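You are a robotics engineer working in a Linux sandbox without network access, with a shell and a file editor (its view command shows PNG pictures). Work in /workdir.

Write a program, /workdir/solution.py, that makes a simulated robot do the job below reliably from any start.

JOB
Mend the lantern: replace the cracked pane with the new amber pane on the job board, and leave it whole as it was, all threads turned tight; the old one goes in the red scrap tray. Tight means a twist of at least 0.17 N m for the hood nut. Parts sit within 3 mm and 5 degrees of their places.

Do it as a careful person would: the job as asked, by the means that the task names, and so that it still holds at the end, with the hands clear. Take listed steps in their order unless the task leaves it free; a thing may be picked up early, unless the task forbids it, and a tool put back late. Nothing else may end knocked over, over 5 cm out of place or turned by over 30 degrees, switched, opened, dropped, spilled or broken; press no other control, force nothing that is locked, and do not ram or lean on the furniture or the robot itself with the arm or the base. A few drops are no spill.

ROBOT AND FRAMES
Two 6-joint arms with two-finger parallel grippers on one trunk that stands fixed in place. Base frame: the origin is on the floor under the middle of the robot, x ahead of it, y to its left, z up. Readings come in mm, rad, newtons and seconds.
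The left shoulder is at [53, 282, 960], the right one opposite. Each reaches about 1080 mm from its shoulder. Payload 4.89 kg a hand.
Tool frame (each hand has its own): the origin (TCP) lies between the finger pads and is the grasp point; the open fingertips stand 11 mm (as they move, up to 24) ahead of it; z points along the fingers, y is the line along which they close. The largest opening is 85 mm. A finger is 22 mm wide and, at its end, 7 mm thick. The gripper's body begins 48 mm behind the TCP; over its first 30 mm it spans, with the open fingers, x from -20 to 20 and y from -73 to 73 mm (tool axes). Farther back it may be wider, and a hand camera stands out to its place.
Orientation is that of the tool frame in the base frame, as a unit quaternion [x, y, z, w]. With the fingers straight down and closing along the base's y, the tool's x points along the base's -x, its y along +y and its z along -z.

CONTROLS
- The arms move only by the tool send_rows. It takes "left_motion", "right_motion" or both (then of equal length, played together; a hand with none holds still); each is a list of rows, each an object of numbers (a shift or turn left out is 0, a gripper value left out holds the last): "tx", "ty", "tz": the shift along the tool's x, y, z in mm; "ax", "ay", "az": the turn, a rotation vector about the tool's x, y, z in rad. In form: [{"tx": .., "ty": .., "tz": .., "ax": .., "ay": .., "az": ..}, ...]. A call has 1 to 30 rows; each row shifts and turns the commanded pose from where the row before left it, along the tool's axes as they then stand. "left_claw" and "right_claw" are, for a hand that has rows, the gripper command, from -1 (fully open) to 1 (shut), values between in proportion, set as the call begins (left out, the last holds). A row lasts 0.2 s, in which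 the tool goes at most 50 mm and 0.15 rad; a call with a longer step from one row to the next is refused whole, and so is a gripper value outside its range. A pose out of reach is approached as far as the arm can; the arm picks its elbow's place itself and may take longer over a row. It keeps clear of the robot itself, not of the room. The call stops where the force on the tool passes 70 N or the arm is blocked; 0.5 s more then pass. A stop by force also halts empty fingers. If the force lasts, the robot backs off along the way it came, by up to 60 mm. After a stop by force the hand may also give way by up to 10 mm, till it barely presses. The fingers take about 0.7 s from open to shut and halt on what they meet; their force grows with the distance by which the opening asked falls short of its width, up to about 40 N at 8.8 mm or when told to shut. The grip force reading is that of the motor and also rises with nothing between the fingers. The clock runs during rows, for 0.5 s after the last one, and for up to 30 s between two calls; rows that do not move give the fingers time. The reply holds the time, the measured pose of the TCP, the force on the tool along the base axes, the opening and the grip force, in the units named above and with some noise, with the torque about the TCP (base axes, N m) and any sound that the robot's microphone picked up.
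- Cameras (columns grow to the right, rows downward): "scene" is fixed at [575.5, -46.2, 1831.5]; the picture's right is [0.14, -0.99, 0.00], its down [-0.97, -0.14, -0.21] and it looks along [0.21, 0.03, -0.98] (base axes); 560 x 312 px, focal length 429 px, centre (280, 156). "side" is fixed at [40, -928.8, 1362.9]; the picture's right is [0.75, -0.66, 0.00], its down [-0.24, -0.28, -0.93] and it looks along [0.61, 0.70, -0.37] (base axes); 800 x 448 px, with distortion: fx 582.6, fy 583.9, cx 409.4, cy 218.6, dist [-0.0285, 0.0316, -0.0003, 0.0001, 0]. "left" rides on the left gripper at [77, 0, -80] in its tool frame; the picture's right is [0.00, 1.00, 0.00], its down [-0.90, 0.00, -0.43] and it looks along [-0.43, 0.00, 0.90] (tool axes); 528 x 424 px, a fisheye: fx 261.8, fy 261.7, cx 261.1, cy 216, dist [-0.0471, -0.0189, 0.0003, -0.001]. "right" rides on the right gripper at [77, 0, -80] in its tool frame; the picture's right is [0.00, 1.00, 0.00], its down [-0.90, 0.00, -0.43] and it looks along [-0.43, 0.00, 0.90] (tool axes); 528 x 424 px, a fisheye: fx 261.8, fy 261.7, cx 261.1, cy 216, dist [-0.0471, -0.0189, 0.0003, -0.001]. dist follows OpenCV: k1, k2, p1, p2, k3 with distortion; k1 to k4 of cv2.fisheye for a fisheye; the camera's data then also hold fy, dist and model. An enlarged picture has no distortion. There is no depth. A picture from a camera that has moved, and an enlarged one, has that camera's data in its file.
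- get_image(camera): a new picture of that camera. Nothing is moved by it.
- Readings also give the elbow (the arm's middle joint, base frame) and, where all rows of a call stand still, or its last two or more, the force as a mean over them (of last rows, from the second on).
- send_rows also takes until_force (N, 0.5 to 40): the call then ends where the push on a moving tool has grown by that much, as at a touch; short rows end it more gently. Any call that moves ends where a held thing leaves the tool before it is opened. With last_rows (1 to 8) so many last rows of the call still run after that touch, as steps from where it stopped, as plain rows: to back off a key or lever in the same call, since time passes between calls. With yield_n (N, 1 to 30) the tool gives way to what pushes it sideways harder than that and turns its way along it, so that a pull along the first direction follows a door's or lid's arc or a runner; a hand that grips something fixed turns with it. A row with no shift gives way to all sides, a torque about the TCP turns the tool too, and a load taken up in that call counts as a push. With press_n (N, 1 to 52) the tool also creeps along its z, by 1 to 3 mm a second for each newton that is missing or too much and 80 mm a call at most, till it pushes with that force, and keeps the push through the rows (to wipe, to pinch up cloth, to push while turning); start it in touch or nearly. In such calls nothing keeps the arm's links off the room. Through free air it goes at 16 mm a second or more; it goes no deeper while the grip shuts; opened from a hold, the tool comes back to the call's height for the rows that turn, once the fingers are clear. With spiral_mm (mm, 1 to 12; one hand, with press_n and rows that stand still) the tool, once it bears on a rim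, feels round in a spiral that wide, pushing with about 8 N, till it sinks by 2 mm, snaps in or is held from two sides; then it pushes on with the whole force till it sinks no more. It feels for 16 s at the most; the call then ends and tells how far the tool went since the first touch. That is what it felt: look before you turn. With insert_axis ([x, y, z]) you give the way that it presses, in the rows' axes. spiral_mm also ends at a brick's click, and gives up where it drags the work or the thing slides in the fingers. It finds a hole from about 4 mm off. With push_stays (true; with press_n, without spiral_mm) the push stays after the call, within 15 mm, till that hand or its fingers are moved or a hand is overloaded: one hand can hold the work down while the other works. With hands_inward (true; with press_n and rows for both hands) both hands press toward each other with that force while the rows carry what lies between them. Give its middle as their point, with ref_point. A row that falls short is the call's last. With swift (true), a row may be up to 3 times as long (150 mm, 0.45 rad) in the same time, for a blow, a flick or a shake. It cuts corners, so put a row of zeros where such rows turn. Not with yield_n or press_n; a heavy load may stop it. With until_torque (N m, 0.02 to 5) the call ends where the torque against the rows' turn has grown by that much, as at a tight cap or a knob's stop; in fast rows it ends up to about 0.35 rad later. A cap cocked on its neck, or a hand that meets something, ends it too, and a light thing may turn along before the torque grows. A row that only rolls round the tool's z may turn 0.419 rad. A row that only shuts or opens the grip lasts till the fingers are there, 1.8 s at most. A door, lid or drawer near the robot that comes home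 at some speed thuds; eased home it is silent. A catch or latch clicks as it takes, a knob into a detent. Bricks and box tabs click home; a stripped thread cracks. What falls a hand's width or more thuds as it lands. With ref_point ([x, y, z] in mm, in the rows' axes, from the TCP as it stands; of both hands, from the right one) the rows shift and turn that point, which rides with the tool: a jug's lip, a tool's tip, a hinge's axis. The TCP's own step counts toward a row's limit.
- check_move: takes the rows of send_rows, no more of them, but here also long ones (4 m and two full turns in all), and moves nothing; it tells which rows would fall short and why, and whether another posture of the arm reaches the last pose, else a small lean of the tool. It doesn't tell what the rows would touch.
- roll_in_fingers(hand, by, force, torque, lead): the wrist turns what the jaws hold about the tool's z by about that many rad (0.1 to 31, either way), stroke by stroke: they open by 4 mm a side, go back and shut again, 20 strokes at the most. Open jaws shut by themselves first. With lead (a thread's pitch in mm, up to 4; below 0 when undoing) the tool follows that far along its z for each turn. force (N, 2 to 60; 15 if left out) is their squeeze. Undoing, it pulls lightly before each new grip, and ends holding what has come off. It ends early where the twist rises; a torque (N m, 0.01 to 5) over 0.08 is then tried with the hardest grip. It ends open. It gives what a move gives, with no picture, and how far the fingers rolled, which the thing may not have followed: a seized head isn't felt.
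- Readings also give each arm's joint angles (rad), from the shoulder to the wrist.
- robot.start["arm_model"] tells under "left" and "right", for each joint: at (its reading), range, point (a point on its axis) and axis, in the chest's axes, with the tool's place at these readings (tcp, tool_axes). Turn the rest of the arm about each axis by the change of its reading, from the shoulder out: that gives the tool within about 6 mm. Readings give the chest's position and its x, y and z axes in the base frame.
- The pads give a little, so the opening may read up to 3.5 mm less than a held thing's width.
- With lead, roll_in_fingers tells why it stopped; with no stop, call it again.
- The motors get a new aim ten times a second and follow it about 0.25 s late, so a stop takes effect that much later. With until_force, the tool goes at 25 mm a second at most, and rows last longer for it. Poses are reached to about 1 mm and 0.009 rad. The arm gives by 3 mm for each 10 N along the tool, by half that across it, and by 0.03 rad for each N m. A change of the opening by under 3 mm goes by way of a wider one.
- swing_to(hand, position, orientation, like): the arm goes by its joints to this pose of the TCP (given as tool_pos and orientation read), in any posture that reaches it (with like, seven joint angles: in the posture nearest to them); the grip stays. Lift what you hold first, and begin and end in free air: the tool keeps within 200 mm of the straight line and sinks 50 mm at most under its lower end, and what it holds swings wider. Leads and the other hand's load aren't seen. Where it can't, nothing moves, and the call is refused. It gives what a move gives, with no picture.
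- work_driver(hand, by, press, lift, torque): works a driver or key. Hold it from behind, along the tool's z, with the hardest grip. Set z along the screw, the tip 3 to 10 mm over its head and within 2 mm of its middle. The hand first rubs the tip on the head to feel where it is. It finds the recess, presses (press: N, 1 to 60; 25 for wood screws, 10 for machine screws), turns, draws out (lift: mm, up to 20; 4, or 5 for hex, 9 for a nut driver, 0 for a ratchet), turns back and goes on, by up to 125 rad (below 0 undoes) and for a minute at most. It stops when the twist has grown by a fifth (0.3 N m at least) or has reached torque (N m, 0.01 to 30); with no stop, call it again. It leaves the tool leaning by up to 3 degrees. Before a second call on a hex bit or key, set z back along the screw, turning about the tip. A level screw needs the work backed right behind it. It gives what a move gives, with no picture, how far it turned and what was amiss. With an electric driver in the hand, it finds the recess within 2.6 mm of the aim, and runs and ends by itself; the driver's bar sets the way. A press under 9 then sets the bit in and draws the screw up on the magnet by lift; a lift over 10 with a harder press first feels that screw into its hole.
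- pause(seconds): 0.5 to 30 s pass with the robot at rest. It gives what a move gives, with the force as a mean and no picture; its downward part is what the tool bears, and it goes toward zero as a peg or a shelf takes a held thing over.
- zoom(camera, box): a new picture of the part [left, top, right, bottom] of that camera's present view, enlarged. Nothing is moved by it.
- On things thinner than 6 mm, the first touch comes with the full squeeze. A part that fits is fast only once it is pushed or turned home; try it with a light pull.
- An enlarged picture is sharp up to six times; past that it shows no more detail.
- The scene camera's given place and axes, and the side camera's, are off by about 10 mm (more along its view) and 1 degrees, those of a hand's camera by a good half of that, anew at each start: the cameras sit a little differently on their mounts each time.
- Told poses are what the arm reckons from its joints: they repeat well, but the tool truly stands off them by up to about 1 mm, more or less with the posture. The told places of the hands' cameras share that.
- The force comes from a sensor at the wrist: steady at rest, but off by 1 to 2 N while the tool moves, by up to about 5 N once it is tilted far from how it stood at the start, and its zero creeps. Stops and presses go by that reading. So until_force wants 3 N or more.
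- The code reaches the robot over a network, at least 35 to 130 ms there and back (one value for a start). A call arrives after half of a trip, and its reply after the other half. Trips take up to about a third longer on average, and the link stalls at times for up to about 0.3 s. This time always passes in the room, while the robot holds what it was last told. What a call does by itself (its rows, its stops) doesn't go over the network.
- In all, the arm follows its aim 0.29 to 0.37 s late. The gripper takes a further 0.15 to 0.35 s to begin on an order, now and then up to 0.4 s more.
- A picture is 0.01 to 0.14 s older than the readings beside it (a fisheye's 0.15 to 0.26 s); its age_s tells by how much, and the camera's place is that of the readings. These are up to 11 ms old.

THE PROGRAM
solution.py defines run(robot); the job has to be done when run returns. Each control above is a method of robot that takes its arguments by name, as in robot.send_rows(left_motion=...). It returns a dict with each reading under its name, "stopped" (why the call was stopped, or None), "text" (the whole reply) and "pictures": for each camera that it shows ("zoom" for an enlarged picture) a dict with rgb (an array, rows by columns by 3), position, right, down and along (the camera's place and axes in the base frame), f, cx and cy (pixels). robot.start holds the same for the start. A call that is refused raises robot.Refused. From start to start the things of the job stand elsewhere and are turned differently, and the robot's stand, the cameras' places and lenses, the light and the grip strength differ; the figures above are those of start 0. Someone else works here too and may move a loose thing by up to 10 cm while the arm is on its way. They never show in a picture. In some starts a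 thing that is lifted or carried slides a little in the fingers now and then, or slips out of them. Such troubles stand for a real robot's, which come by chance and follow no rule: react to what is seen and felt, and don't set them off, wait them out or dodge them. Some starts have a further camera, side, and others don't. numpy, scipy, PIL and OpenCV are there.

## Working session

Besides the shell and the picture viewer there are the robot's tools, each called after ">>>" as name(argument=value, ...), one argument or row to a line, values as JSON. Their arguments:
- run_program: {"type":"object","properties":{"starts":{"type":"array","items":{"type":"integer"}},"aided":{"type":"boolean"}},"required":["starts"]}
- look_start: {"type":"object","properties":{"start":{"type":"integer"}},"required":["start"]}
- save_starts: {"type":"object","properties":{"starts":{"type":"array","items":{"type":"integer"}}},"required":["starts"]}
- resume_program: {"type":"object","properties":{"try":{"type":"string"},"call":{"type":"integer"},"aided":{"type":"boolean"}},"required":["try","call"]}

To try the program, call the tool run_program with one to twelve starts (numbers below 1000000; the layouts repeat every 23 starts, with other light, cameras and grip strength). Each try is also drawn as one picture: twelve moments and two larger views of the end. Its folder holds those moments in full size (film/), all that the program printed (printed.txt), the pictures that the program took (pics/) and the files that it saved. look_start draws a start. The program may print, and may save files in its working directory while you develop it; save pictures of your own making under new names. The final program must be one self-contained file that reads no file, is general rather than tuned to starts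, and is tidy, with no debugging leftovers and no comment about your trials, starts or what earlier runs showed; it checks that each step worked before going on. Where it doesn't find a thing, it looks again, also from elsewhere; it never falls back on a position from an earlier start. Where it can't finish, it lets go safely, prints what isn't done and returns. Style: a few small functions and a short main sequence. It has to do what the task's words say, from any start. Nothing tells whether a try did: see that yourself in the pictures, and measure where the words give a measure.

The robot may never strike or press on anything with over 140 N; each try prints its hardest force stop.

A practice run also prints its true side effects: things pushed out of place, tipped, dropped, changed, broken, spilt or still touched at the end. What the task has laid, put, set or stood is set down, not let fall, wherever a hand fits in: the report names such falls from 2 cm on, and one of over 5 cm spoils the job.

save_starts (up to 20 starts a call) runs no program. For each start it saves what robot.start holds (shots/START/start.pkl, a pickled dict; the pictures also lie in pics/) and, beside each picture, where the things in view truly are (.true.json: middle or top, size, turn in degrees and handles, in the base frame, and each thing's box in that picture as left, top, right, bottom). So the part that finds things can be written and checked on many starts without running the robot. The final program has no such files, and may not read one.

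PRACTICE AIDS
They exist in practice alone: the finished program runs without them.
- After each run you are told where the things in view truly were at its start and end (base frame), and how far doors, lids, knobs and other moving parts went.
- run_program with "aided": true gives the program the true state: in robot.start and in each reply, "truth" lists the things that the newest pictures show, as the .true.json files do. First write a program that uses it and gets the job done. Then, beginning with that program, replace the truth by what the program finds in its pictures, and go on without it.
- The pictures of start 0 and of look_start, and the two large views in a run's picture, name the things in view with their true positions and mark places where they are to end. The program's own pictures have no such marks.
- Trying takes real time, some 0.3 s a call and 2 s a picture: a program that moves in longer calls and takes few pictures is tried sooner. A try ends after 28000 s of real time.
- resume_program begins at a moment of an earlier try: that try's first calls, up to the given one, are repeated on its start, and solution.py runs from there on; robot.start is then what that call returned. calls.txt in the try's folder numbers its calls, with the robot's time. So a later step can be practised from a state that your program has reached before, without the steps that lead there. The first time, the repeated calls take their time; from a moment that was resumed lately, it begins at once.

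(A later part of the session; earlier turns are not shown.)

```bash
cd /workdir && cat src/f_job.py
```

```text
# ---------------------------------------------------------------- getting to know the bench

def find_lantern(bench):
    """Finds the closed lantern roughly, on a bench of unknown height."""
    arm, closed = bench.arms[0], Part('lantern', CLOSED, spins(2), 0.45)
    for part in bench.things:
        part.pose = None
    for x, y in ((720, 60), (650, 300), (600, -100)):
        bench.travel(arm, hand_pose((x, y, 1090), 0), 85)
        if bench.hunt(closed, range(680, 860, 30)):
            return bench.put(bench.lantern, closed.pose)
    raise Trouble('cannot find the lantern')


def calibrate(bench, arm):
    """Finds how the camera truly sits on a hand, from views of the lantern with the hand turned three ways."""
    corners = np.array([(x, y, 146) for x in (-60, 60) for y in (-60, 60)])
    rough, views = bench.lantern.pose, []

    def solved(x):
        return arm.told_camera @ pose(x[:3], x[3:6] / 100), rough @ pose((*x[6:8], 0), (0, 0, x[8] / 100))

    def errors(x):
        camera, lantern = solved(x)
        misses = [apply(tool @ camera, seen) - apply(lantern, corners) for tool, seen in views]
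        return np.r_[np.ravel(misses), x[:3] / 50, x[3:6] / 5]

    for x, y, z, yaw in ((-105, 60, 335, 0), (-85, 30, 250, 0), (-85, 30, 250, 80), (-85, 30, 250, -80)):
        bench.travel(arm, hand_pose(rough[:3, 3] + (x, y * arm.side, z), yaw * DEG), 85)
        picture = bench.look(bench.lantern, apply(bench.lantern.pose, CLOSED.points), 35)
        guesses = [picture.search(CLOSED, lifted(bench.lantern.pose, z), (30, 30), NEAR_TURNS, 3)[0] for z in (-12, 0, 12)]
        T, score = best(picture.fit(CLOSED, T, UNCALIBRATED, ROUGH, pose(apply(T, (0, 0, 146)))) for T in guesses)
        views.append((arm.tool, apply(inv(picture.camera) @ T, corners)))
        solution = least_squares(errors, np.zeros(9))
        if score < 0.5 or abs(solution.fun).max() > 4:
            raise Trouble(f'the {arm.name} camera does not make out the lantern')
        arm.camera, lantern = solved(solution.x)
        bench.put(bench.lantern, lantern)


def touch_height(bench, arm):
    """Settles the lantern's height, and with it the camera's, by a light touch on a nut."""
    top = max((apply(nut.pose, (0, 0, 14)) for nut in bench.nuts), key=lambda p: arm.spare_reach(hand_pose(p, 0)))
    bench.travel(arm, hand_pose(top + (0, 0, 50), 0), 0)
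    if not arm.feel(hand_pose(top - (0, 0, 35), 0), 3, 2):
        raise Trouble('the nut is not where it was seen')
    error = apply(arm.tool, (0, 0, 23.5))[2] - top[2]
    arm.settle(lifted(arm.aim, 40))
    arm.camera = pose((0, 0, -error)) @ arm.camera
    bench.put(bench.lantern, lifted(bench.lantern.pose, error))
    bench.level = bench.lantern.pose[2, 3]


def find_board(bench):
    """Finds the board's edges, if they show."""
    bench.view(bench.lantern.pose[:3, 3] - (130, 0, 0))
    picture = bench.look(bench.board)
    guesses = picture.search(BOARD, bench.lantern.pose, (120, 200), NEAR_TURNS, 5)
    T, score = best(picture.fit(BOARD, T, RESTING, ROUGH) for T in guesses)
    bench.put(bench.board, T if score > bench.board.enough else None)


def shows_crack(bench, slot):
    """Whether a pane has thin pale lines on it."""
    T = bench.lantern.pose @ slot
    view = hand_pose(apply(T, (-65, 0, 175)), np.clip(yaw_of(T), -70 * DEG, 70 * DEG), 28 * DEG)
    bench.travel(min(bench.arms, key=lambda arm: arm.strain(view)), view, 85)
    picture = bench.look(bench.lantern)
    face = np.stack(np.meshgrid(0, np.arange(-34, 34, 0.5), np.arange(12, 100, 0.5)), -1)[:, 0]
    blue = sample(picture.colours, picture.project(apply(T, face)))[..., 2]
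    return np.percentile(cv2.morphologyEx(blue, cv2.MORPH_TOPHAT, np.ones((9, 9))), 97) > 0.25


def survey(bench):
    find_lantern(bench)
    calibrate(bench, bench.arms[0])
    touch_height(bench, bench.arms[0])
    find_board(bench)
    bench.locate(bench.new)
    calibrate(bench, bench.arms[1])
    *near, rear = sorted(SLOTS, key=lambda slot: (bench.lantern.pose @ slot)[0, 3])
    bench.old.seat = bench.new.seat = next((slot for slot in near if shows_crack(bench, slot)), rear)
    bench.lantern.shape = FRAME + copies(PANE, [slot for slot in SLOTS if slot is not bench.old.seat])
    bench.put(bench.lantern, bench.lantern.pose)
    bench.locate(bench.tray)
    return True


# ---------------------------------------------------------------- taking and placing

SLANT = 30 * DEG
OFFSETS = [pose((x, y, 0)) for x, y in ((0, 0), (0, 0), (1, 0), (-1, 0), (0, 1), (0, -1), (1, 1), (-1, -1), (1, -1), (-1, 1))]


def reach_round(bench, arm, part, grip):
    """Takes a close look at a part and brings the open fingers round it."""
    def above(clearance):
        T = grasp(part, part.pose, grip)
        return lifted(T, part.shape.heights(part.pose)[1] + clearance - gripper(0).heights(T)[0])

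    bench.travel(arm, above(40), part.width + 16)
    if not bench.sight(part, 0.2):
        raise Trouble(f'the {part.name} is no longer where it was')
    arm.settle(above(8), until_force=8)
    T = grasp(part, part.pose, grip)
    if arm.feel(T):
        if distance(arm.tool, T) > 5:
            raise Trouble(f'the fingers bumped into something at the {part.name}')
        arm.move(lifted(arm.aim, 2))


def lift_out(bench, arm, part, height, force, step):
    """Lifts a gripped part, unless it is stuck."""
    low, arm.part = arm.aim, part
    if part in bench.mounted:
        bench.mounted.remove(part)
    if arm.feel(lifted(low, height), force, step):
        arm.move(low)
        arm.release(part.width + 16)
        raise Trouble(f'the {part.name} is stuck')


def take(bench, part, way):
    """Picks a part up as planned."""
    if way is None:
        raise Trouble(f'no hand can get at the {part.name}')
    arm, part.pose = way.arm, way.start
    arm.failed.append(way.start @ way.grip)
    reach_round(bench, arm, part, way.grip)
    arm.hold = inv(arm.tool) @ part.pose
    arm.grip(part)
    arm.failed.pop()
    lift_out(bench, arm, part, 25, 8, 5)


def lower(bench, goal, approach=(0, 0, 16)):
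    """Carries the held part near a goal and lowers it till it bears."""
    arm, shift = bench.arm, pose(approach)
    bench.travel(arm, shift @ goal @ inv(arm.hold))
    if not arm.feel(inv(shift) @ goal @ inv(arm.hold), 3, 2.5):
        raise Trouble(f'nothing bears the {arm.part.name}')


def set_down(bench, goal):
    part = bench.arm.part
    lower(bench, goal)
    bench.arm.release(part.width + 16)
    bench.put(part, goal)


def lay_down(bench, goal, length):
    """Stands the held plate aslant on its lower edge and lets its top edge down on a finger; gives its pose then."""
    arm, foot, path = bench.arm, goal @ pitch(-SLANT), []
    lower(bench, goal, 40 * goal[:3, 2])
    arm.release(40)
    for angle in np.linspace(SLANT + 9 * DEG, 86 * DEG, 20):
        edge = apply(pitch(angle), (0, 0, length))
        point = edge + apply(pitch(SLANT), (-21, 0, 21.5 - min(28, (edge[2] - 8) / np.cos(SLANT))))
        path.append(pose(apply(foot, point), rotvec(arm.aim)))
    arm.follow(path, until_force=5)
    arm.feel(arm.aim @ pose((0, 0, -12)), 4, 3)
    return foot @ pose((0, 0, 1)) @ pitch(90 * DEG)


def insert(bench, seat):
    """Lets the held part down into a close fit, feeling round a little where it catches."""
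    arm, part = bench.arm, bench.arm.part
    bench.travel(arm, lifted(seat, part.depth + 14) @ inv(arm.hold))
    for offset in OFFSETS:
        bench.sight_held()
        T = offset @ seat @ inv(arm.hold)
        arm.settle(lifted(T, part.depth + 5))
        touched = arm.feel(lifted(T, part.depth - 8), 4, 2) or arm.feel(lifted(T, -14), 5)
        if touched and distance(arm.tool, T) < min(part.depth / 2, 12):
            arm.release(part.width + 20)
            return bench.put(part, seat)
        arm.move(lifted(T, part.depth + 12), still=1)
    raise Trouble(f'the {part.name} does not go into its seat')


def way_to_park(bench, part, spots, holds):
    """The plan to set a part down right way up, or else in a way from which it can be righted."""
    goals = None
    for rest in part.rests:
        places = [spot @ T @ rest for spot in spots for T in spins(4)]
        goals = places if goals is None else [T for T in places if bench.plan(part, T, goals)]
        if way := bench.plan(part, part.pose, goals[:4], holds) or bench.plan(part, part.pose, goals[4:], holds):
            return way


def turn_over(bench, hood, spots):
    """Pinches the raised edge of the overturned hood, so that it hangs from the fingers, and lays it down."""
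    lying = max((hood.pose @ T for T in spins(4)), key=lambda T: T[2, 0]) @ inv(ON_EDGE)
    holds = grips((0, 0, 114), (90, -90), (0, 15, -15))
    plate, hood.pose = Part(hood.name, HOOD.at(ON_EDGE), [pose()], 0.5, grips=holds, width=24, pose=lying), None
    goals = [spot @ pose((52, 0, 1), (0, 0, np.pi)) @ pitch(SLANT) for spot in spots]
    for angle in np.array((24, 36, 48)) * DEG:
        hanging = pose((0, 0, 122)) @ pitch(angle) @ pose((0, 0, -122))
        if way := bench.plan(plate, lying @ hanging, goals):
            reach_round(bench, way.arm, plate, hanging @ way.grip)
            way.arm.follow([way.arm.aim], opening=0)
            plate.width, way.arm.hold = 4, inv(way.grip)
            lift_out(bench, way.arm, plate, 60, 25, 5)
            return bench.put(hood, lay_down(bench, way.goal, 132) @ ON_EDGE)
    raise Trouble('no hand can get at the overturned hood')


def park(bench, part):
    """Puts a part by on the board."""
    spots = bench.free_spots(part)
    if on_stud(bench, part):
        screw_off(bench, part, spots)
    elif bench.is_overturned(part, part.pose):
        turn_over(bench, part, spots)
    else:
        way = way_to_park(bench, part, spots, part.grips) or way_to_park(bench, part, spots, part.odd_grips)
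        take(bench, part, way)
        set_down(bench, way.goal)


def scrap(bench, pane):
    bench.locate(bench.tray)
    way = bench.plan(pane, pane.pose, [bench.tray.pose @ T @ pose((-72, 0, 5)) @ pitch(SLANT) for T in spins(4)[1::2]])
    take(bench, pane, way)
    bench.put(pane, lay_down(bench, way.goal, 115))


def fit_in(bench, part):
    """Sets a part into its seat in the lantern, or first puts it where that can be done from."""
    way = bench.plan(part, part.pose, [bench.lantern.pose @ part.seat])
    if way is None and part.parking:
        return park(bench, part)
    bench.locate(bench.lantern, way and way.arm)
    bench.sight_studs()
    take(bench, part, way)
    insert(bench, bench.lantern.pose @ part.seat)
    bench.mounted.append(part)


# ---------------------------------------------------------------- the nuts

PITCH = 1.0
Stroke = namedtuple('Stroke', 'arm grip yaw half step')


def on_stud(bench, part):
    return part in bench.nuts and min(distance(part.pose, bench.lantern.pose @ seat) for seat in STUDS) < 9


def stroke_at(bench, foot):
    """How to turn a nut there: the arm, its grip, its yaw at mid stroke, half the stroke and a row's share of it."""
    arm = max(bench.arms, key=lambda a: a.spare_reach(hand_pose(foot, 0)) + 5 * a.side)
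    for lean, half in np.array([(0, 150), (12, 65), (16, 60), (22, 50), (28, 40)]) * DEG:
        grip = hand_pose((0, 0, 7.8 + 11 * np.sin(lean)), 0, lean)
        yaw = arm.heading(foot) - (0.15 * arm.side if lean else 0)
        poses = [pose(foot + (0, 0, z), (0, 0, yaw + turn)) @ grip for z, turn in ((14, -half), (14, half), (62, 0))]
        if min(map(arm.spare_reach, poses)) > 10:
            return Stroke(arm, grip, yaw, half, 0.28 if lean else 0.41)
    raise Trouble('a nut is out of reach')


def turn(stroke, axis, to, rise=0, opening=None, **options):
    """Swings the hand about a thread's axis, to an angle from mid stroke; a rise of None follows the thread."""
    arm = stroke.arm
    angle = to - yaw_of(spin(-stroke.yaw) @ arm.aim)
    rise = PITCH * angle / (2 * np.pi) if rise is None else rise
    step = 0.28 if 'until_torque' in options else stroke.step
    return arm.follow([arm.aim] + arc(arm.aim, axis, angle, rise, step), opening, swift=True, **options)


def follows_pull(arm):
    """Pulls lightly at the gripped nut; if the thread holds it, goes back."""
    low, height = arm.aim, arm.tool[2, 3]
    arm.move(lifted(low, 3), still=1)
    if arm.tool[2, 3] - height > 1.4:
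        return True
    arm.follow([low])
    return False


def unscrew(bench, stroke, nut):
    """Turns a nut till it comes off its stud."""
    arm, nut.pose = stroke.arm, pose(nut.pose[:3, 3], (0, 0, stroke.yaw))
    reach_round(bench, arm, nut, stroke.grip)
    axis = nut.pose[:3, 3]
    for _ in range(int(8 * np.pi / stroke.half)):
        turn(stroke, axis, -stroke.half, opening=34)
        turn(stroke, axis, stroke.half, None, opening=0, still=1)
        if follows_pull(arm):
            arm.hold = inv(stroke.grip)
            lift_out(bench, arm, nut, 10, 4, 2)
            return turn(stroke, axis, 0, 10)
    raise Trouble(f'the {nut.name} does not come off')


def screw_off(bench, nut, spots):
    stroke = stroke_at(bench, nut.pose[:3, 3])
    for spot in spots:
        _, _, twin = bench.easiest(stroke.arm, nut, [spot], stroke.grip)
        if twin is not None:
            unscrew(bench, stroke, nut)
            return set_down(bench, spot @ twin)
    raise Trouble(f'no room for the {nut.name} within reach')


def start_thread(bench, stroke, nut):
    """Sets the held nut on its stud and turns it till the thread holds; gives the thread's axis."""
    arm = stroke.arm

    def hand(foot, height, angle):
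        return pose(foot + (0, 0, height), (0, 0, stroke.yaw + angle)) @ inv(arm.hold)

    foot = (bench.lantern.pose @ nut.seat)[:3, 3]
    bench.travel(arm, hand(foot, 45, 0))
    turn(stroke, foot, stroke.half, -15, still=2)
    for offset in OFFSETS:
        bench.sight_held()
        foot = apply(offset, bench.sight_stud(nut.seat))
        arm.settle(hand(foot, 10, stroke.half))
        arm.feel(hand(foot, -2, stroke.half), 3, 1.5)
        arm.move(lifted(arm.aim, -1))
        turn(stroke, foot, -stroke.half, None, still=2)
        if not follows_pull(arm):
            arm.part = None
            return foot
        lift_out(bench, arm, nut, 10, 4, 2)
        turn(stroke, foot, stroke.half, 15, still=2)
    raise Trouble(f'the thread of the {nut.name} does not catch')


def tighten(stroke, axis, nut):
    """Turns a seated nut on in small steps; gives the twist that the last steps took."""
    arm = stroke.arm

    def twist():
        return arm.read('ft_torque')[2] + np.cross(arm.tool[:3, 3] - axis, arm.read('wrist_force'))[2] / 1000

    arm.release(34)
    turn(stroke, axis, 0.3)
    arm.settle(pose(axis, (0, 0, stroke.yaw + 0.3)) @ stroke.grip)
    zero, twists = twist(), [0, 0]
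    arm.grip(nut)
    while len(twists) < 18 and np.mean(twists[-3:]) < 0.25:
        arm.follow(arc(arm.aim, axis, -0.04))
        twists.append(twist() - zero)
    arm.release(34)
    return np.mean(twists[-3:])


def screw_on(bench, nut):
    bench.locate(bench.lantern)
    stroke = stroke_at(bench, (bench.lantern.pose @ nut.seat)[:3, 3])
    _, _, twin = bench.easiest(stroke.arm, nut, [nut.pose], stroke.grip)
    if twin is None or on_stud(bench, nut):
        return park(bench, nut)
    take(bench, nut, Way(stroke.arm, stroke.grip, nut.pose @ twin, None))
    axis = start_thread(bench, stroke, nut)
    bench.put(nut, pose(axis))
    for _ in range(int(8 * np.pi / stroke.half)):
        turn(stroke, axis, stroke.half, opening=34)
        seated = turn(stroke, axis, -stroke.half, None, opening=0, until_torque=0.12)
        if stroke.arm.read('opening') < nut.width - 3:
            raise Trouble(f'the {nut.name} has left its stud')
        if seated and (twist := tighten(stroke, axis, nut)) > 0.22:
            print(f'The {nut.name} is tight at {twist:.2f} N m.')
            return bench.mounted.append(nut)
    raise Trouble(f'the {nut.name} does not get tight')


# ---------------------------------------------------------------- the job

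def is_off(bench, part):
    low, high = part.shape.heights(pose())
    return part.shape.heights(part.pose)[1] < bench.level + high - low + 16


def is_scrapped(bench, pane):
    return bool((abs(apply(inv(bench.tray.pose) @ pane.pose, PANE.points) - (0, 0, 15)) < (76, 86, 17)).all())


def is_on(bench, part):
    return part in bench.mounted


def let_go(bench):
    """Puts a held part back where it came from, or else lowers it onto what is below; lifts the open hand clear."""
    arm = bench.arm
    try:
        if arm.part:
            (set_down if arm.part.parking else insert)(bench, arm.part.pose)
    except Trouble as trouble:
        print(trouble)
        if arm.part:
            arm.part = None
            arm.feel(lifted(arm.aim, bench.level + 25 - arm.aim[2, 3]))
    arm.release(min(85, arm.read('opening') + 12))
    arm.follow(line(arm.aim, bench.over(arm.aim), 12), until_force=15)


def work_on(bench, part, work, done):
    """Looks afresh at a part; tells whether it is done, and if not, has a go at it."""
    bench.locate(part)
    if done(bench, part):
        return True
    work(bench, part)


def persist(bench, step, *details):
    """Repeats a step till it tells of success."""
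    for _ in range(14):
        try:
            if step(bench, *details):
                return
        except Trouble as trouble:
            print(trouble)
            let_go(bench)
    raise Trouble('giving up')


def run(robot):
    bench = Bench(robot)
    near, far = bench.nuts
    steps = ([(part, park, is_off) for part in (far, near, bench.hood, bench.keeper)] + [(bench.old, scrap, is_scrapped)]
             + [(part, fit_in, is_on) for part in (bench.new, bench.keeper, bench.hood)]
             + [(nut, screw_on, is_on) for nut in (near, far)])
    try:
        persist(bench, survey)
        while steps:
            persist(bench, work_on, *steps[0])
            steps.pop(0)
        bench.rest()
        print('The lantern is mended.')
    except (Trouble, robot.Refused) as trouble:
        let_go(bench)
        print(f'{trouble}; not done:', ', '.join(f'{work.__name__} {part.name}' for part, work, _ in steps))
```

```bash
cd /workdir && cat src/a_geom.py src/b_shapes.py src/c_vision.py
```

```text
"""Mends the lantern: takes it apart, swaps the cracked pane for the new one and screws it together again.

Poses are 4 x 4 matrices in mm. Things are found by fitting their edges to the pictures of the hand cameras.
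"""
from collections import namedtuple
from dataclasses import dataclass
from functools import cache
from itertools import product

import cv2
import numpy as np
from scipy.ndimage import binary_erosion
from scipy.optimize import least_squares
from scipy.spatial.transform import Rotation

DEG = np.pi / 180
ZERO = (0, 0, 0)
GRIP_AHEAD = 18.0
WRIST_JOINT = (0, 0, -242)


class Trouble(Exception):
    """A step did not work."""


# ---------------------------------------------------------------- poses

def pose(xyz=ZERO, turn=ZERO):
    T = np.eye(4)
    T[:3, :3], T[:3, 3] = Rotation.from_rotvec(turn).as_matrix(), xyz
    return T


def spin(angle):
    return pose(turn=(0, 0, angle))


def pitch(angle):
    return pose(turn=(0, angle, 0))


def spins(n):
    return [spin(2 * np.pi * k / n) for k in range(n)]


def lifted(T, height):
    return pose((0, 0, height)) @ T


def inv(T):
    return np.linalg.inv(T)


def apply(T, points):
    return np.asarray(points, float) @ T[:3, :3].T + T[:3, 3]


def rotvec(T):
    return Rotation.from_matrix(T[:3, :3]).as_rotvec()


def yaw_of(T):
    return np.arctan2(-T[0, 1], T[1, 1])


def distance(A, B, axes=3):
    return np.linalg.norm((A - B)[:axes, 3])


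def hand_pose(point, yaw, lean=0.0):
    """Tool pose with the fingers' ends at a point, leaning about the line along which they close."""
    return pose(point, (0, 0, yaw)) @ pitch(np.pi - lean) @ pose((0, 0, -GRIP_AHEAD))


def line(start, end, step):
    shift, turn = (end - start)[:3, 3], rotvec(inv(start) @ end)
    n = int(max(np.linalg.norm(shift) / step, np.linalg.norm(turn) / 0.14)) + 1
    return [pose(shift * k / n) @ start @ pose(turn=turn * k / n) for k in range(1, n + 1)]


def arc(start, centre, angle, rise=0.0, step=0.28):
    """Poses that turn about the upright axis through a point."""
    n = int(abs(angle) / step) + 1
    return [pose(centre + (0, 0, rise * k / n), (0, 0, angle * k / n)) @ pose(-centre) @ start for k in range(1, n + 1)]


# ---------------------------------------------------------------- shapes

class Shape:
    """Edges (rows of point, direction and, on a round flank, its normal) and convex solids (rows of planes) of a thing."""

    def __init__(self, edges=(), solids=()):
        self.edges, self.solids = np.reshape(edges, (-1, 3, 3)), list(solids)
        self.points = self.edges[:, 0]

    def __add__(self, other):
        return Shape(np.concatenate([self.edges, other.edges]), self.solids + other.solids)

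    def at(self, T):
        edges = self.edges @ T[:3, :3].T + [T[:3, 3], ZERO, ZERO]
        return Shape(edges, [planes @ inv(T) for planes in self.solids])

    def contains(self, points):
        return any((points @ planes[:, :3].T + planes[:, 3]).max(1).min() < 0 for planes in self.solids)

    def heights(self, T):
        z = apply(T, self.points)[:, 2]
        return z.min(), z.max()

    def hides(self, eye, points):
        """Which points lie behind a solid, seen from the eye."""
        hidden = np.zeros(len(points), bool)
        for planes in self.solids:
            depth, slope = points @ planes[:, :3].T + planes[:, 3] + 0.15, (eye - points) @ planes[:, :3].T
            cut = -depth / np.where(slope == 0, 1e-9, slope)
            hidden |= np.where(slope < 0, cut, 0).max(1, initial=0) < np.where(slope < 0, 1, cut).min(1, initial=1)
        return hidden

    def seen_from(self, eye):
        """The edges that show; a round flank shows only where the line of sight grazes it."""
        sideways = np.cross(eye - self.points, self.edges[:, 1])
        askew = np.linalg.norm(np.cross(sideways, self.edges[:, 2]), axis=1)
        edges = self.edges[askew < 0.131 * np.linalg.norm(sideways, axis=1)]
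        return edges[~self.hides(eye, edges[:, 0])]


def segment(a, b, step=4.0, normal=ZERO):
    span = np.subtract(b, a)
    n = max(2, int(np.linalg.norm(span) / step))
    return Shape([(a + span * (k + 0.5) / n, span / np.linalg.norm(span), normal) for k in range(n)])


def outline(dx, dy, z):
    corners = [(dx / 2, dy / 2, z), (-dx / 2, dy / 2, z), (-dx / 2, -dy / 2, z), (dx / 2, -dy / 2, z)]
    return sum((segment(corners[k - 1], corners[k]) for k in range(4)), Shape())


def circle(r, z, n=24):
    return Shape([(apply(T, (r, 0, z)), T[:3, 1], ZERO) for T in spins(n)])


def block(dx, dy, low, high):
    return Shape(solids=[np.array([(1, 0, 0, -dx / 2), (-1, 0, 0, -dx / 2), (0, 1, 0, -dy / 2), (0, -1, 0, -dy / 2),
                                   (0, 0, -1, low), (0, 0, 1, -high)], float)])


def box(dx, dy, low, high):
    uprights = (segment((x, y, low), (x, y, high)) for x in (-dx / 2, dx / 2) for y in (-dy / 2, dy / 2))
    return sum(uprights, block(dx, dy, low, high) + outline(dx, dy, low) + outline(dx, dy, high))


def cylinder(r, low, high, n=24):
    planes = [(*T[:3, 0], -r) for T in spins(n)] + [(0, 0, -1, low), (0, 0, 1, -high)]
    return circle(r, low, n) + circle(r, high, n) + Shape(solids=[np.array(planes)])


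def copies(shape, poses):
    return sum((shape.at(T) for T in poses), Shape())


def flank(r, low, high, step=2.0):
    return copies(segment((r, 0, low), (r, 0, high), step, (1, 0, 0)), spins(24))


@cache
def gripper(opening):
    finger = box(24, 13, -25, 24).at(pose((0, opening / 2 + 5.5, 0)))
    knuckle = box(42, 40, -50, -14).at(pose((0, opening / 2 + 20, 0)))
    return copies(finger + knuckle, spins(2)) + box(44, 150, -80, -48)


WRIST = box(92, 92, -260, -80) + box(68, 50, -120, -62).at(pose((76, 0, 0))) + box(26, 40, -124, -74).at(pose((-49, 0, 0)))
STUDS = [pose((-50, 50, 146)), pose((50, -50, 146))]
SLOTS = [T @ pose((-50, 0, 16)) for T in spins(4)]
HOLES = [lifted(T, -146) for T in STUDS]
STUD = circle(1.8, 5) + circle(3, 3.8) + flank(3, -13, 3.5, 0.7)
NUT = (cylinder(12.2, 4, 14) + flank(12.2, 4, 14) + cylinder(7, 0, 4, 16) + flank(7, 0, 4)
       + circle(3.3, 14, 16) + circle(3.3, 0, 16))
HOOD = box(132, 132, 0, 4) + block(44, 44, 4, 20) + cylinder(12, 38, 52) + copies(circle(4, 4, 16), HOLES)
ON_EDGE = pose((2, 0, 66)) @ pitch(-90 * DEG)  # the hood, standing like a pane
KEEPER = (copies(block(20, 120, 0, 10).at(pose((50, 0, 0))), spins(4))
          + copies(outline(120, 120, 0) + outline(80, 80, 0) + copies(circle(3.8, 0, 16), HOLES), [pose(), pose((0, 0, 10))]))
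PANE = box(4, 88, 0, 115)
TRAY = (outline(150, 170, 28.5) + outline(150, 170, 1) + block(150, 170, 0, 4)
        + copies(block(3, 170, 0, 28.5).at(pose((73.5, 0, 0))) + block(150, 3, 0, 28.5).at(pose((0, 83.5, 0))), spins(2)))
BOARD_LENGTH, BOARD_THICKNESS = 840, 15
BOARD = outline(330, BOARD_LENGTH, 0) + block(326, BOARD_LENGTH - 4, -BOARD_THICKNESS, -3)
POST = sum((segment((x, y, 16), (x, y, 132)) for x, y in ((5, 5), (5, -10), (-5, -10), (-10, -5), (-10, 5))),
           block(15, 15, 16, 132).at(pose((-2.5, -2.5, 0))))
FRAME = (block(130, 130, 0, 16) + outline(130, 130, 8) + copies(POST.at(pose((50, 50, 0))), spins(4))
         + copies(circle(3, 4, 8), STUDS))
CLOSED = HOOD.at(pose((0, 0, 142))) + copies(NUT, STUDS)


# ---------------------------------------------------------------- pictures and fitting

FINE = (1, 1, 0.7, 0.5, 0.35, 0.35)  # how many mm an edge may be off, round by round of a fit
MEDIUM = (3, 2, 1.4) + FINE[1:]
ROUGH = (4, 4, 3, 3, 2, 2, 1.4, 1, 0.7, 0.5)

Match = namedtuple('Match', 'points pixels normals weights score')


def project(lens, camera, points):
    """Pixels as complex numbers: column + row * 1j."""
    p = apply(inv(camera), points)
    ray = (p[..., 0] + 1j * p[..., 1]) / np.maximum(p[..., 2], 1)
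    if lens.get('model') == 'fisheye':
        angle = np.minimum(np.arctan(abs(ray)), 1.3)
        ray *= angle * np.polyval([*lens['dist'][::-1], 1], angle ** 2) / (abs(ray) + 1e-12)
    return ray * lens['f'] + lens['cx'] + 1j * lens['cy'] - (0.5 + 0.5j)


def sample(image, at):
    return cv2.remap(image, at.real.astype(np.float32), at.imag.astype(np.float32), cv2.INTER_LINEAR)


def look_up(labels, at):
    return labels.take((np.rint(at.imag) * labels.shape[1] + np.rint(at.real)).astype(int), mode='clip')


def across(field, at, normal):
    """Strength of the edges that run square to a normal."""
    e, twice = sample(field, at), normal * normal
    return e[..., 0] * twice.real + e[..., 1] * twice.imag


def best(fits, expected=pose(), per_mm=0.0):
    """The fit with the highest score, less a penalty for its distance from an expected pose."""
    return max(fits, key=lambda fit: fit[1] - per_mm * distance(fit[0], expected))


class Picture:
    """A picture, the pose of its camera, and the shapes that stand in its view."""

    def __init__(self, lens, camera, cover):
        self.lens, self.camera, self.eye, self.cover = lens, camera, camera[:3, 3], cover
        self.colours = np.log(cv2.GaussianBlur(lens['rgb'].astype(np.float32), (0, 0), 0.8) + 15)
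        dy, dx = np.gradient(self.colours, axis=(0, 1))
        self.edges = np.dstack([(dx * dx - dy * dy).sum(2), (2 * dx * dy).sum(2)])
        self.blots = np.zeros(self.edges.shape[:2], np.uint8)

    def project(self, points):
        return project(self.lens, self.camera, points)

    def scale(self, points):
        return self.lens['f'] / np.linalg.norm(points - self.eye, axis=-1)

    def shows(self, points):
        rows, columns = self.edges.shape[:2]
        off = self.project(points) - (columns + 1j * rows) / 2
        sideways = abs(off) if self.lens.get('model') == 'fisheye' else abs(off.real)
        return (sideways < columns / 2 - 5) & (abs(off.imag) < rows / 2 - 5) & ~self.cover.hides(self.eye, points)

    def patches(self, points):
        """Numbers the smooth patches of the picture; gives the one that each point shows in, or 0."""
        _, labels = cv2.connectedComponents((np.linalg.norm(self.edges, axis=2) < 0.1 ** 2).astype(np.uint8), connectivity=4)
        return self.shows(points) * look_up(labels, self.project(points))

    def tinted(self, bounds):
        """Which pixels have a tint, or glare that may hide it."""
        green = self.colours[..., 1]
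        return (cv2.inRange(-np.diff(self.colours), *bounds) > 0) | (green > green.max() - 0.06)

    def share_of_tint(self, points, bounds):
        """How much of the picture's patch that some points span has a tint."""
        at, patch = self.project(points), np.zeros(self.edges.shape[:2], np.uint8)
        cv2.fillConvexPoly(patch, cv2.convexHull(np.column_stack([at.real, at.imag]).astype(np.int32)), 1)
        return (patch & self.tinted(bounds)).sum() / (patch.sum() + 1)

    def keep_tint(self, bounds):
        self.edges *= cv2.dilate(self.tinted(bounds).astype(np.uint8), np.ones((7, 7)))[..., None]

    def blot_out_cover(self):
        """Wipes out the edges that known things account for."""
        edges = self.cover.seen_from(self.eye)
        edges = edges[self.shows(edges[:, 0])]
        ends = self.project(edges[:, :1] + edges[:, 1:2] * [[-2], [2]])
        for (a, b), scale in zip(ends, self.scale(edges[:, 0])):
            cv2.line(self.blots, (round(a.real), round(a.imag)), (round(b.real), round(b.imag)), 1, int(3 + 2 * scale))
        self.edges[self.blots > 0] = 0

    def lines(self, edges, shift=0):
        """Pixels of edge points, and the edges' normals in the picture."""
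        at = self.project(edges[:, 0] + shift)
        along = self.project(edges[:, 0] + edges[:, 1] + shift) - at
        return at, 1j * along / (abs(along) + 1e-9)

    def match(self, shape, reach):
        """For the visible edge points: the nearest clear edge in the picture and how well it agrees (0 to 1)."""
        own = shape.seen_from(self.eye)
        edges = own[self.shows(own[:, 0]) & (look_up(self.blots, self.project(own[:, 0])) == 0)]
        if len(edges) < 8:
            return None
        at, normal = self.lines(edges)
        scale = self.scale(edges[:, 0])
        width = np.maximum(reach * scale, 0.8)[:, None]
        offsets = np.arange(-np.ceil(2.5 * width.max()) - 1, np.ceil(2.5 * width.max()) + 1.1, 0.5)
        strength = np.sqrt(np.maximum(across(self.edges, at[:, None] + normal[:, None] * offsets, normal[:, None]), 0))
        before, here, after = strength[:, :-4], strength[:, 2:-2], strength[:, 4:]
        peak = offsets[2:-2] + 0.5 * (after - before) / np.maximum(2 * here - before - after, 1e-6)
        is_peak = (here >= strength[:, 1:-3]) & (here >= strength[:, 3:-1]) & (here > np.maximum(before, after))
        agree = is_peak * here ** 2 / (here ** 2 + 0.04 ** 2) * np.exp(-0.5 * (peak / width) ** 2)
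        nearest = np.arange(len(at)), agree.argmax(1)
        _, cell, crowd = np.unique(np.round(at / (3 * scale.mean())), return_inverse=True, return_counts=True)
        score = np.average(agree[nearest], weights=1 / crowd[cell]) * min(1, len(edges) / (0.6 * len(own)))
        return Match(edges[:, 0], at + normal * peak[nearest], normal / scale, agree[nearest], score)

    def fit(self, shape, guess, doubt, reaches=MEDIUM, axes=None):
        """The pose near a guess that lays a shape's edges on the picture's, and its score.

        The doubt in the guess is three shifts and three turns, along and about the base's axes or given ones.
        """
        axes = pose(guess[:3, 3]) if axes is None else axes

        def moved(x):
            return axes @ pose(*(x * doubt).reshape(2, 3)) @ inv(axes) @ guess

        def errors(x):
            return ((self.project(apply(moved(x), points)) - found.pixels) * found.normals.conj()).real * weights

        x = np.zeros(6)
        for reach in reaches:
            found = self.match(shape.at(moved(x)), reach)
            if found is None:
                return guess, 0.0
            points, weights = apply(inv(moved(x)), found.points), np.sqrt(found.weights) / (2 * reach)
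            error = errors(x)
            slopes = np.array([errors(x + step) - error for step in 0.01 * np.eye(6)]) / 0.01
            x -= np.linalg.solve(slopes @ slopes.T + np.eye(6), slopes @ error + x)
        return moved(x), found.score

    def search(self, shape, guess, extent, turns, step):
        """The poses, shifted and turned on the level from a guess, whose edges agree best with the picture."""
        xs, ys = (np.arange(-(e // step), e // step + 1) * step for e in extent)
        shifts = np.stack(np.meshgrid(xs, ys, 0, indexing='ij'), -1).reshape(-1, 1, 3)
        field = self.edges / (np.linalg.norm(self.edges, axis=2, keepdims=True) + 0.05 ** 2)
        field = cv2.GaussianBlur(field, (0, 0), 0.35 * step * self.scale(guess[:3, 3]))
        poses = [pose(guess[:3, 3], (0, 0, a)) @ pose(-guess[:3, 3]) @ guess for a in turns]
        scores = []
        for T in poses:
            edges = shape.at(T).seen_from(self.eye)
            edges = edges[::len(edges) // 80 + 1]
            scores.append(np.concatenate([across(field, *self.lines(edges, some)).mean(1)
                                          for some in np.array_split(shifts, len(shifts) // 2000 + 1)]))
        turn, top = np.argmax(scores, 0), np.max(scores, 0).reshape(len(xs), len(ys))
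        peaks = np.flatnonzero(top == cv2.dilate(top, np.ones((5, 5))))
        return [pose(shifts[k, 0]) @ poses[turn[k]] for k in peaks[np.argsort(-top.flat[peaks])[:4]]]
```

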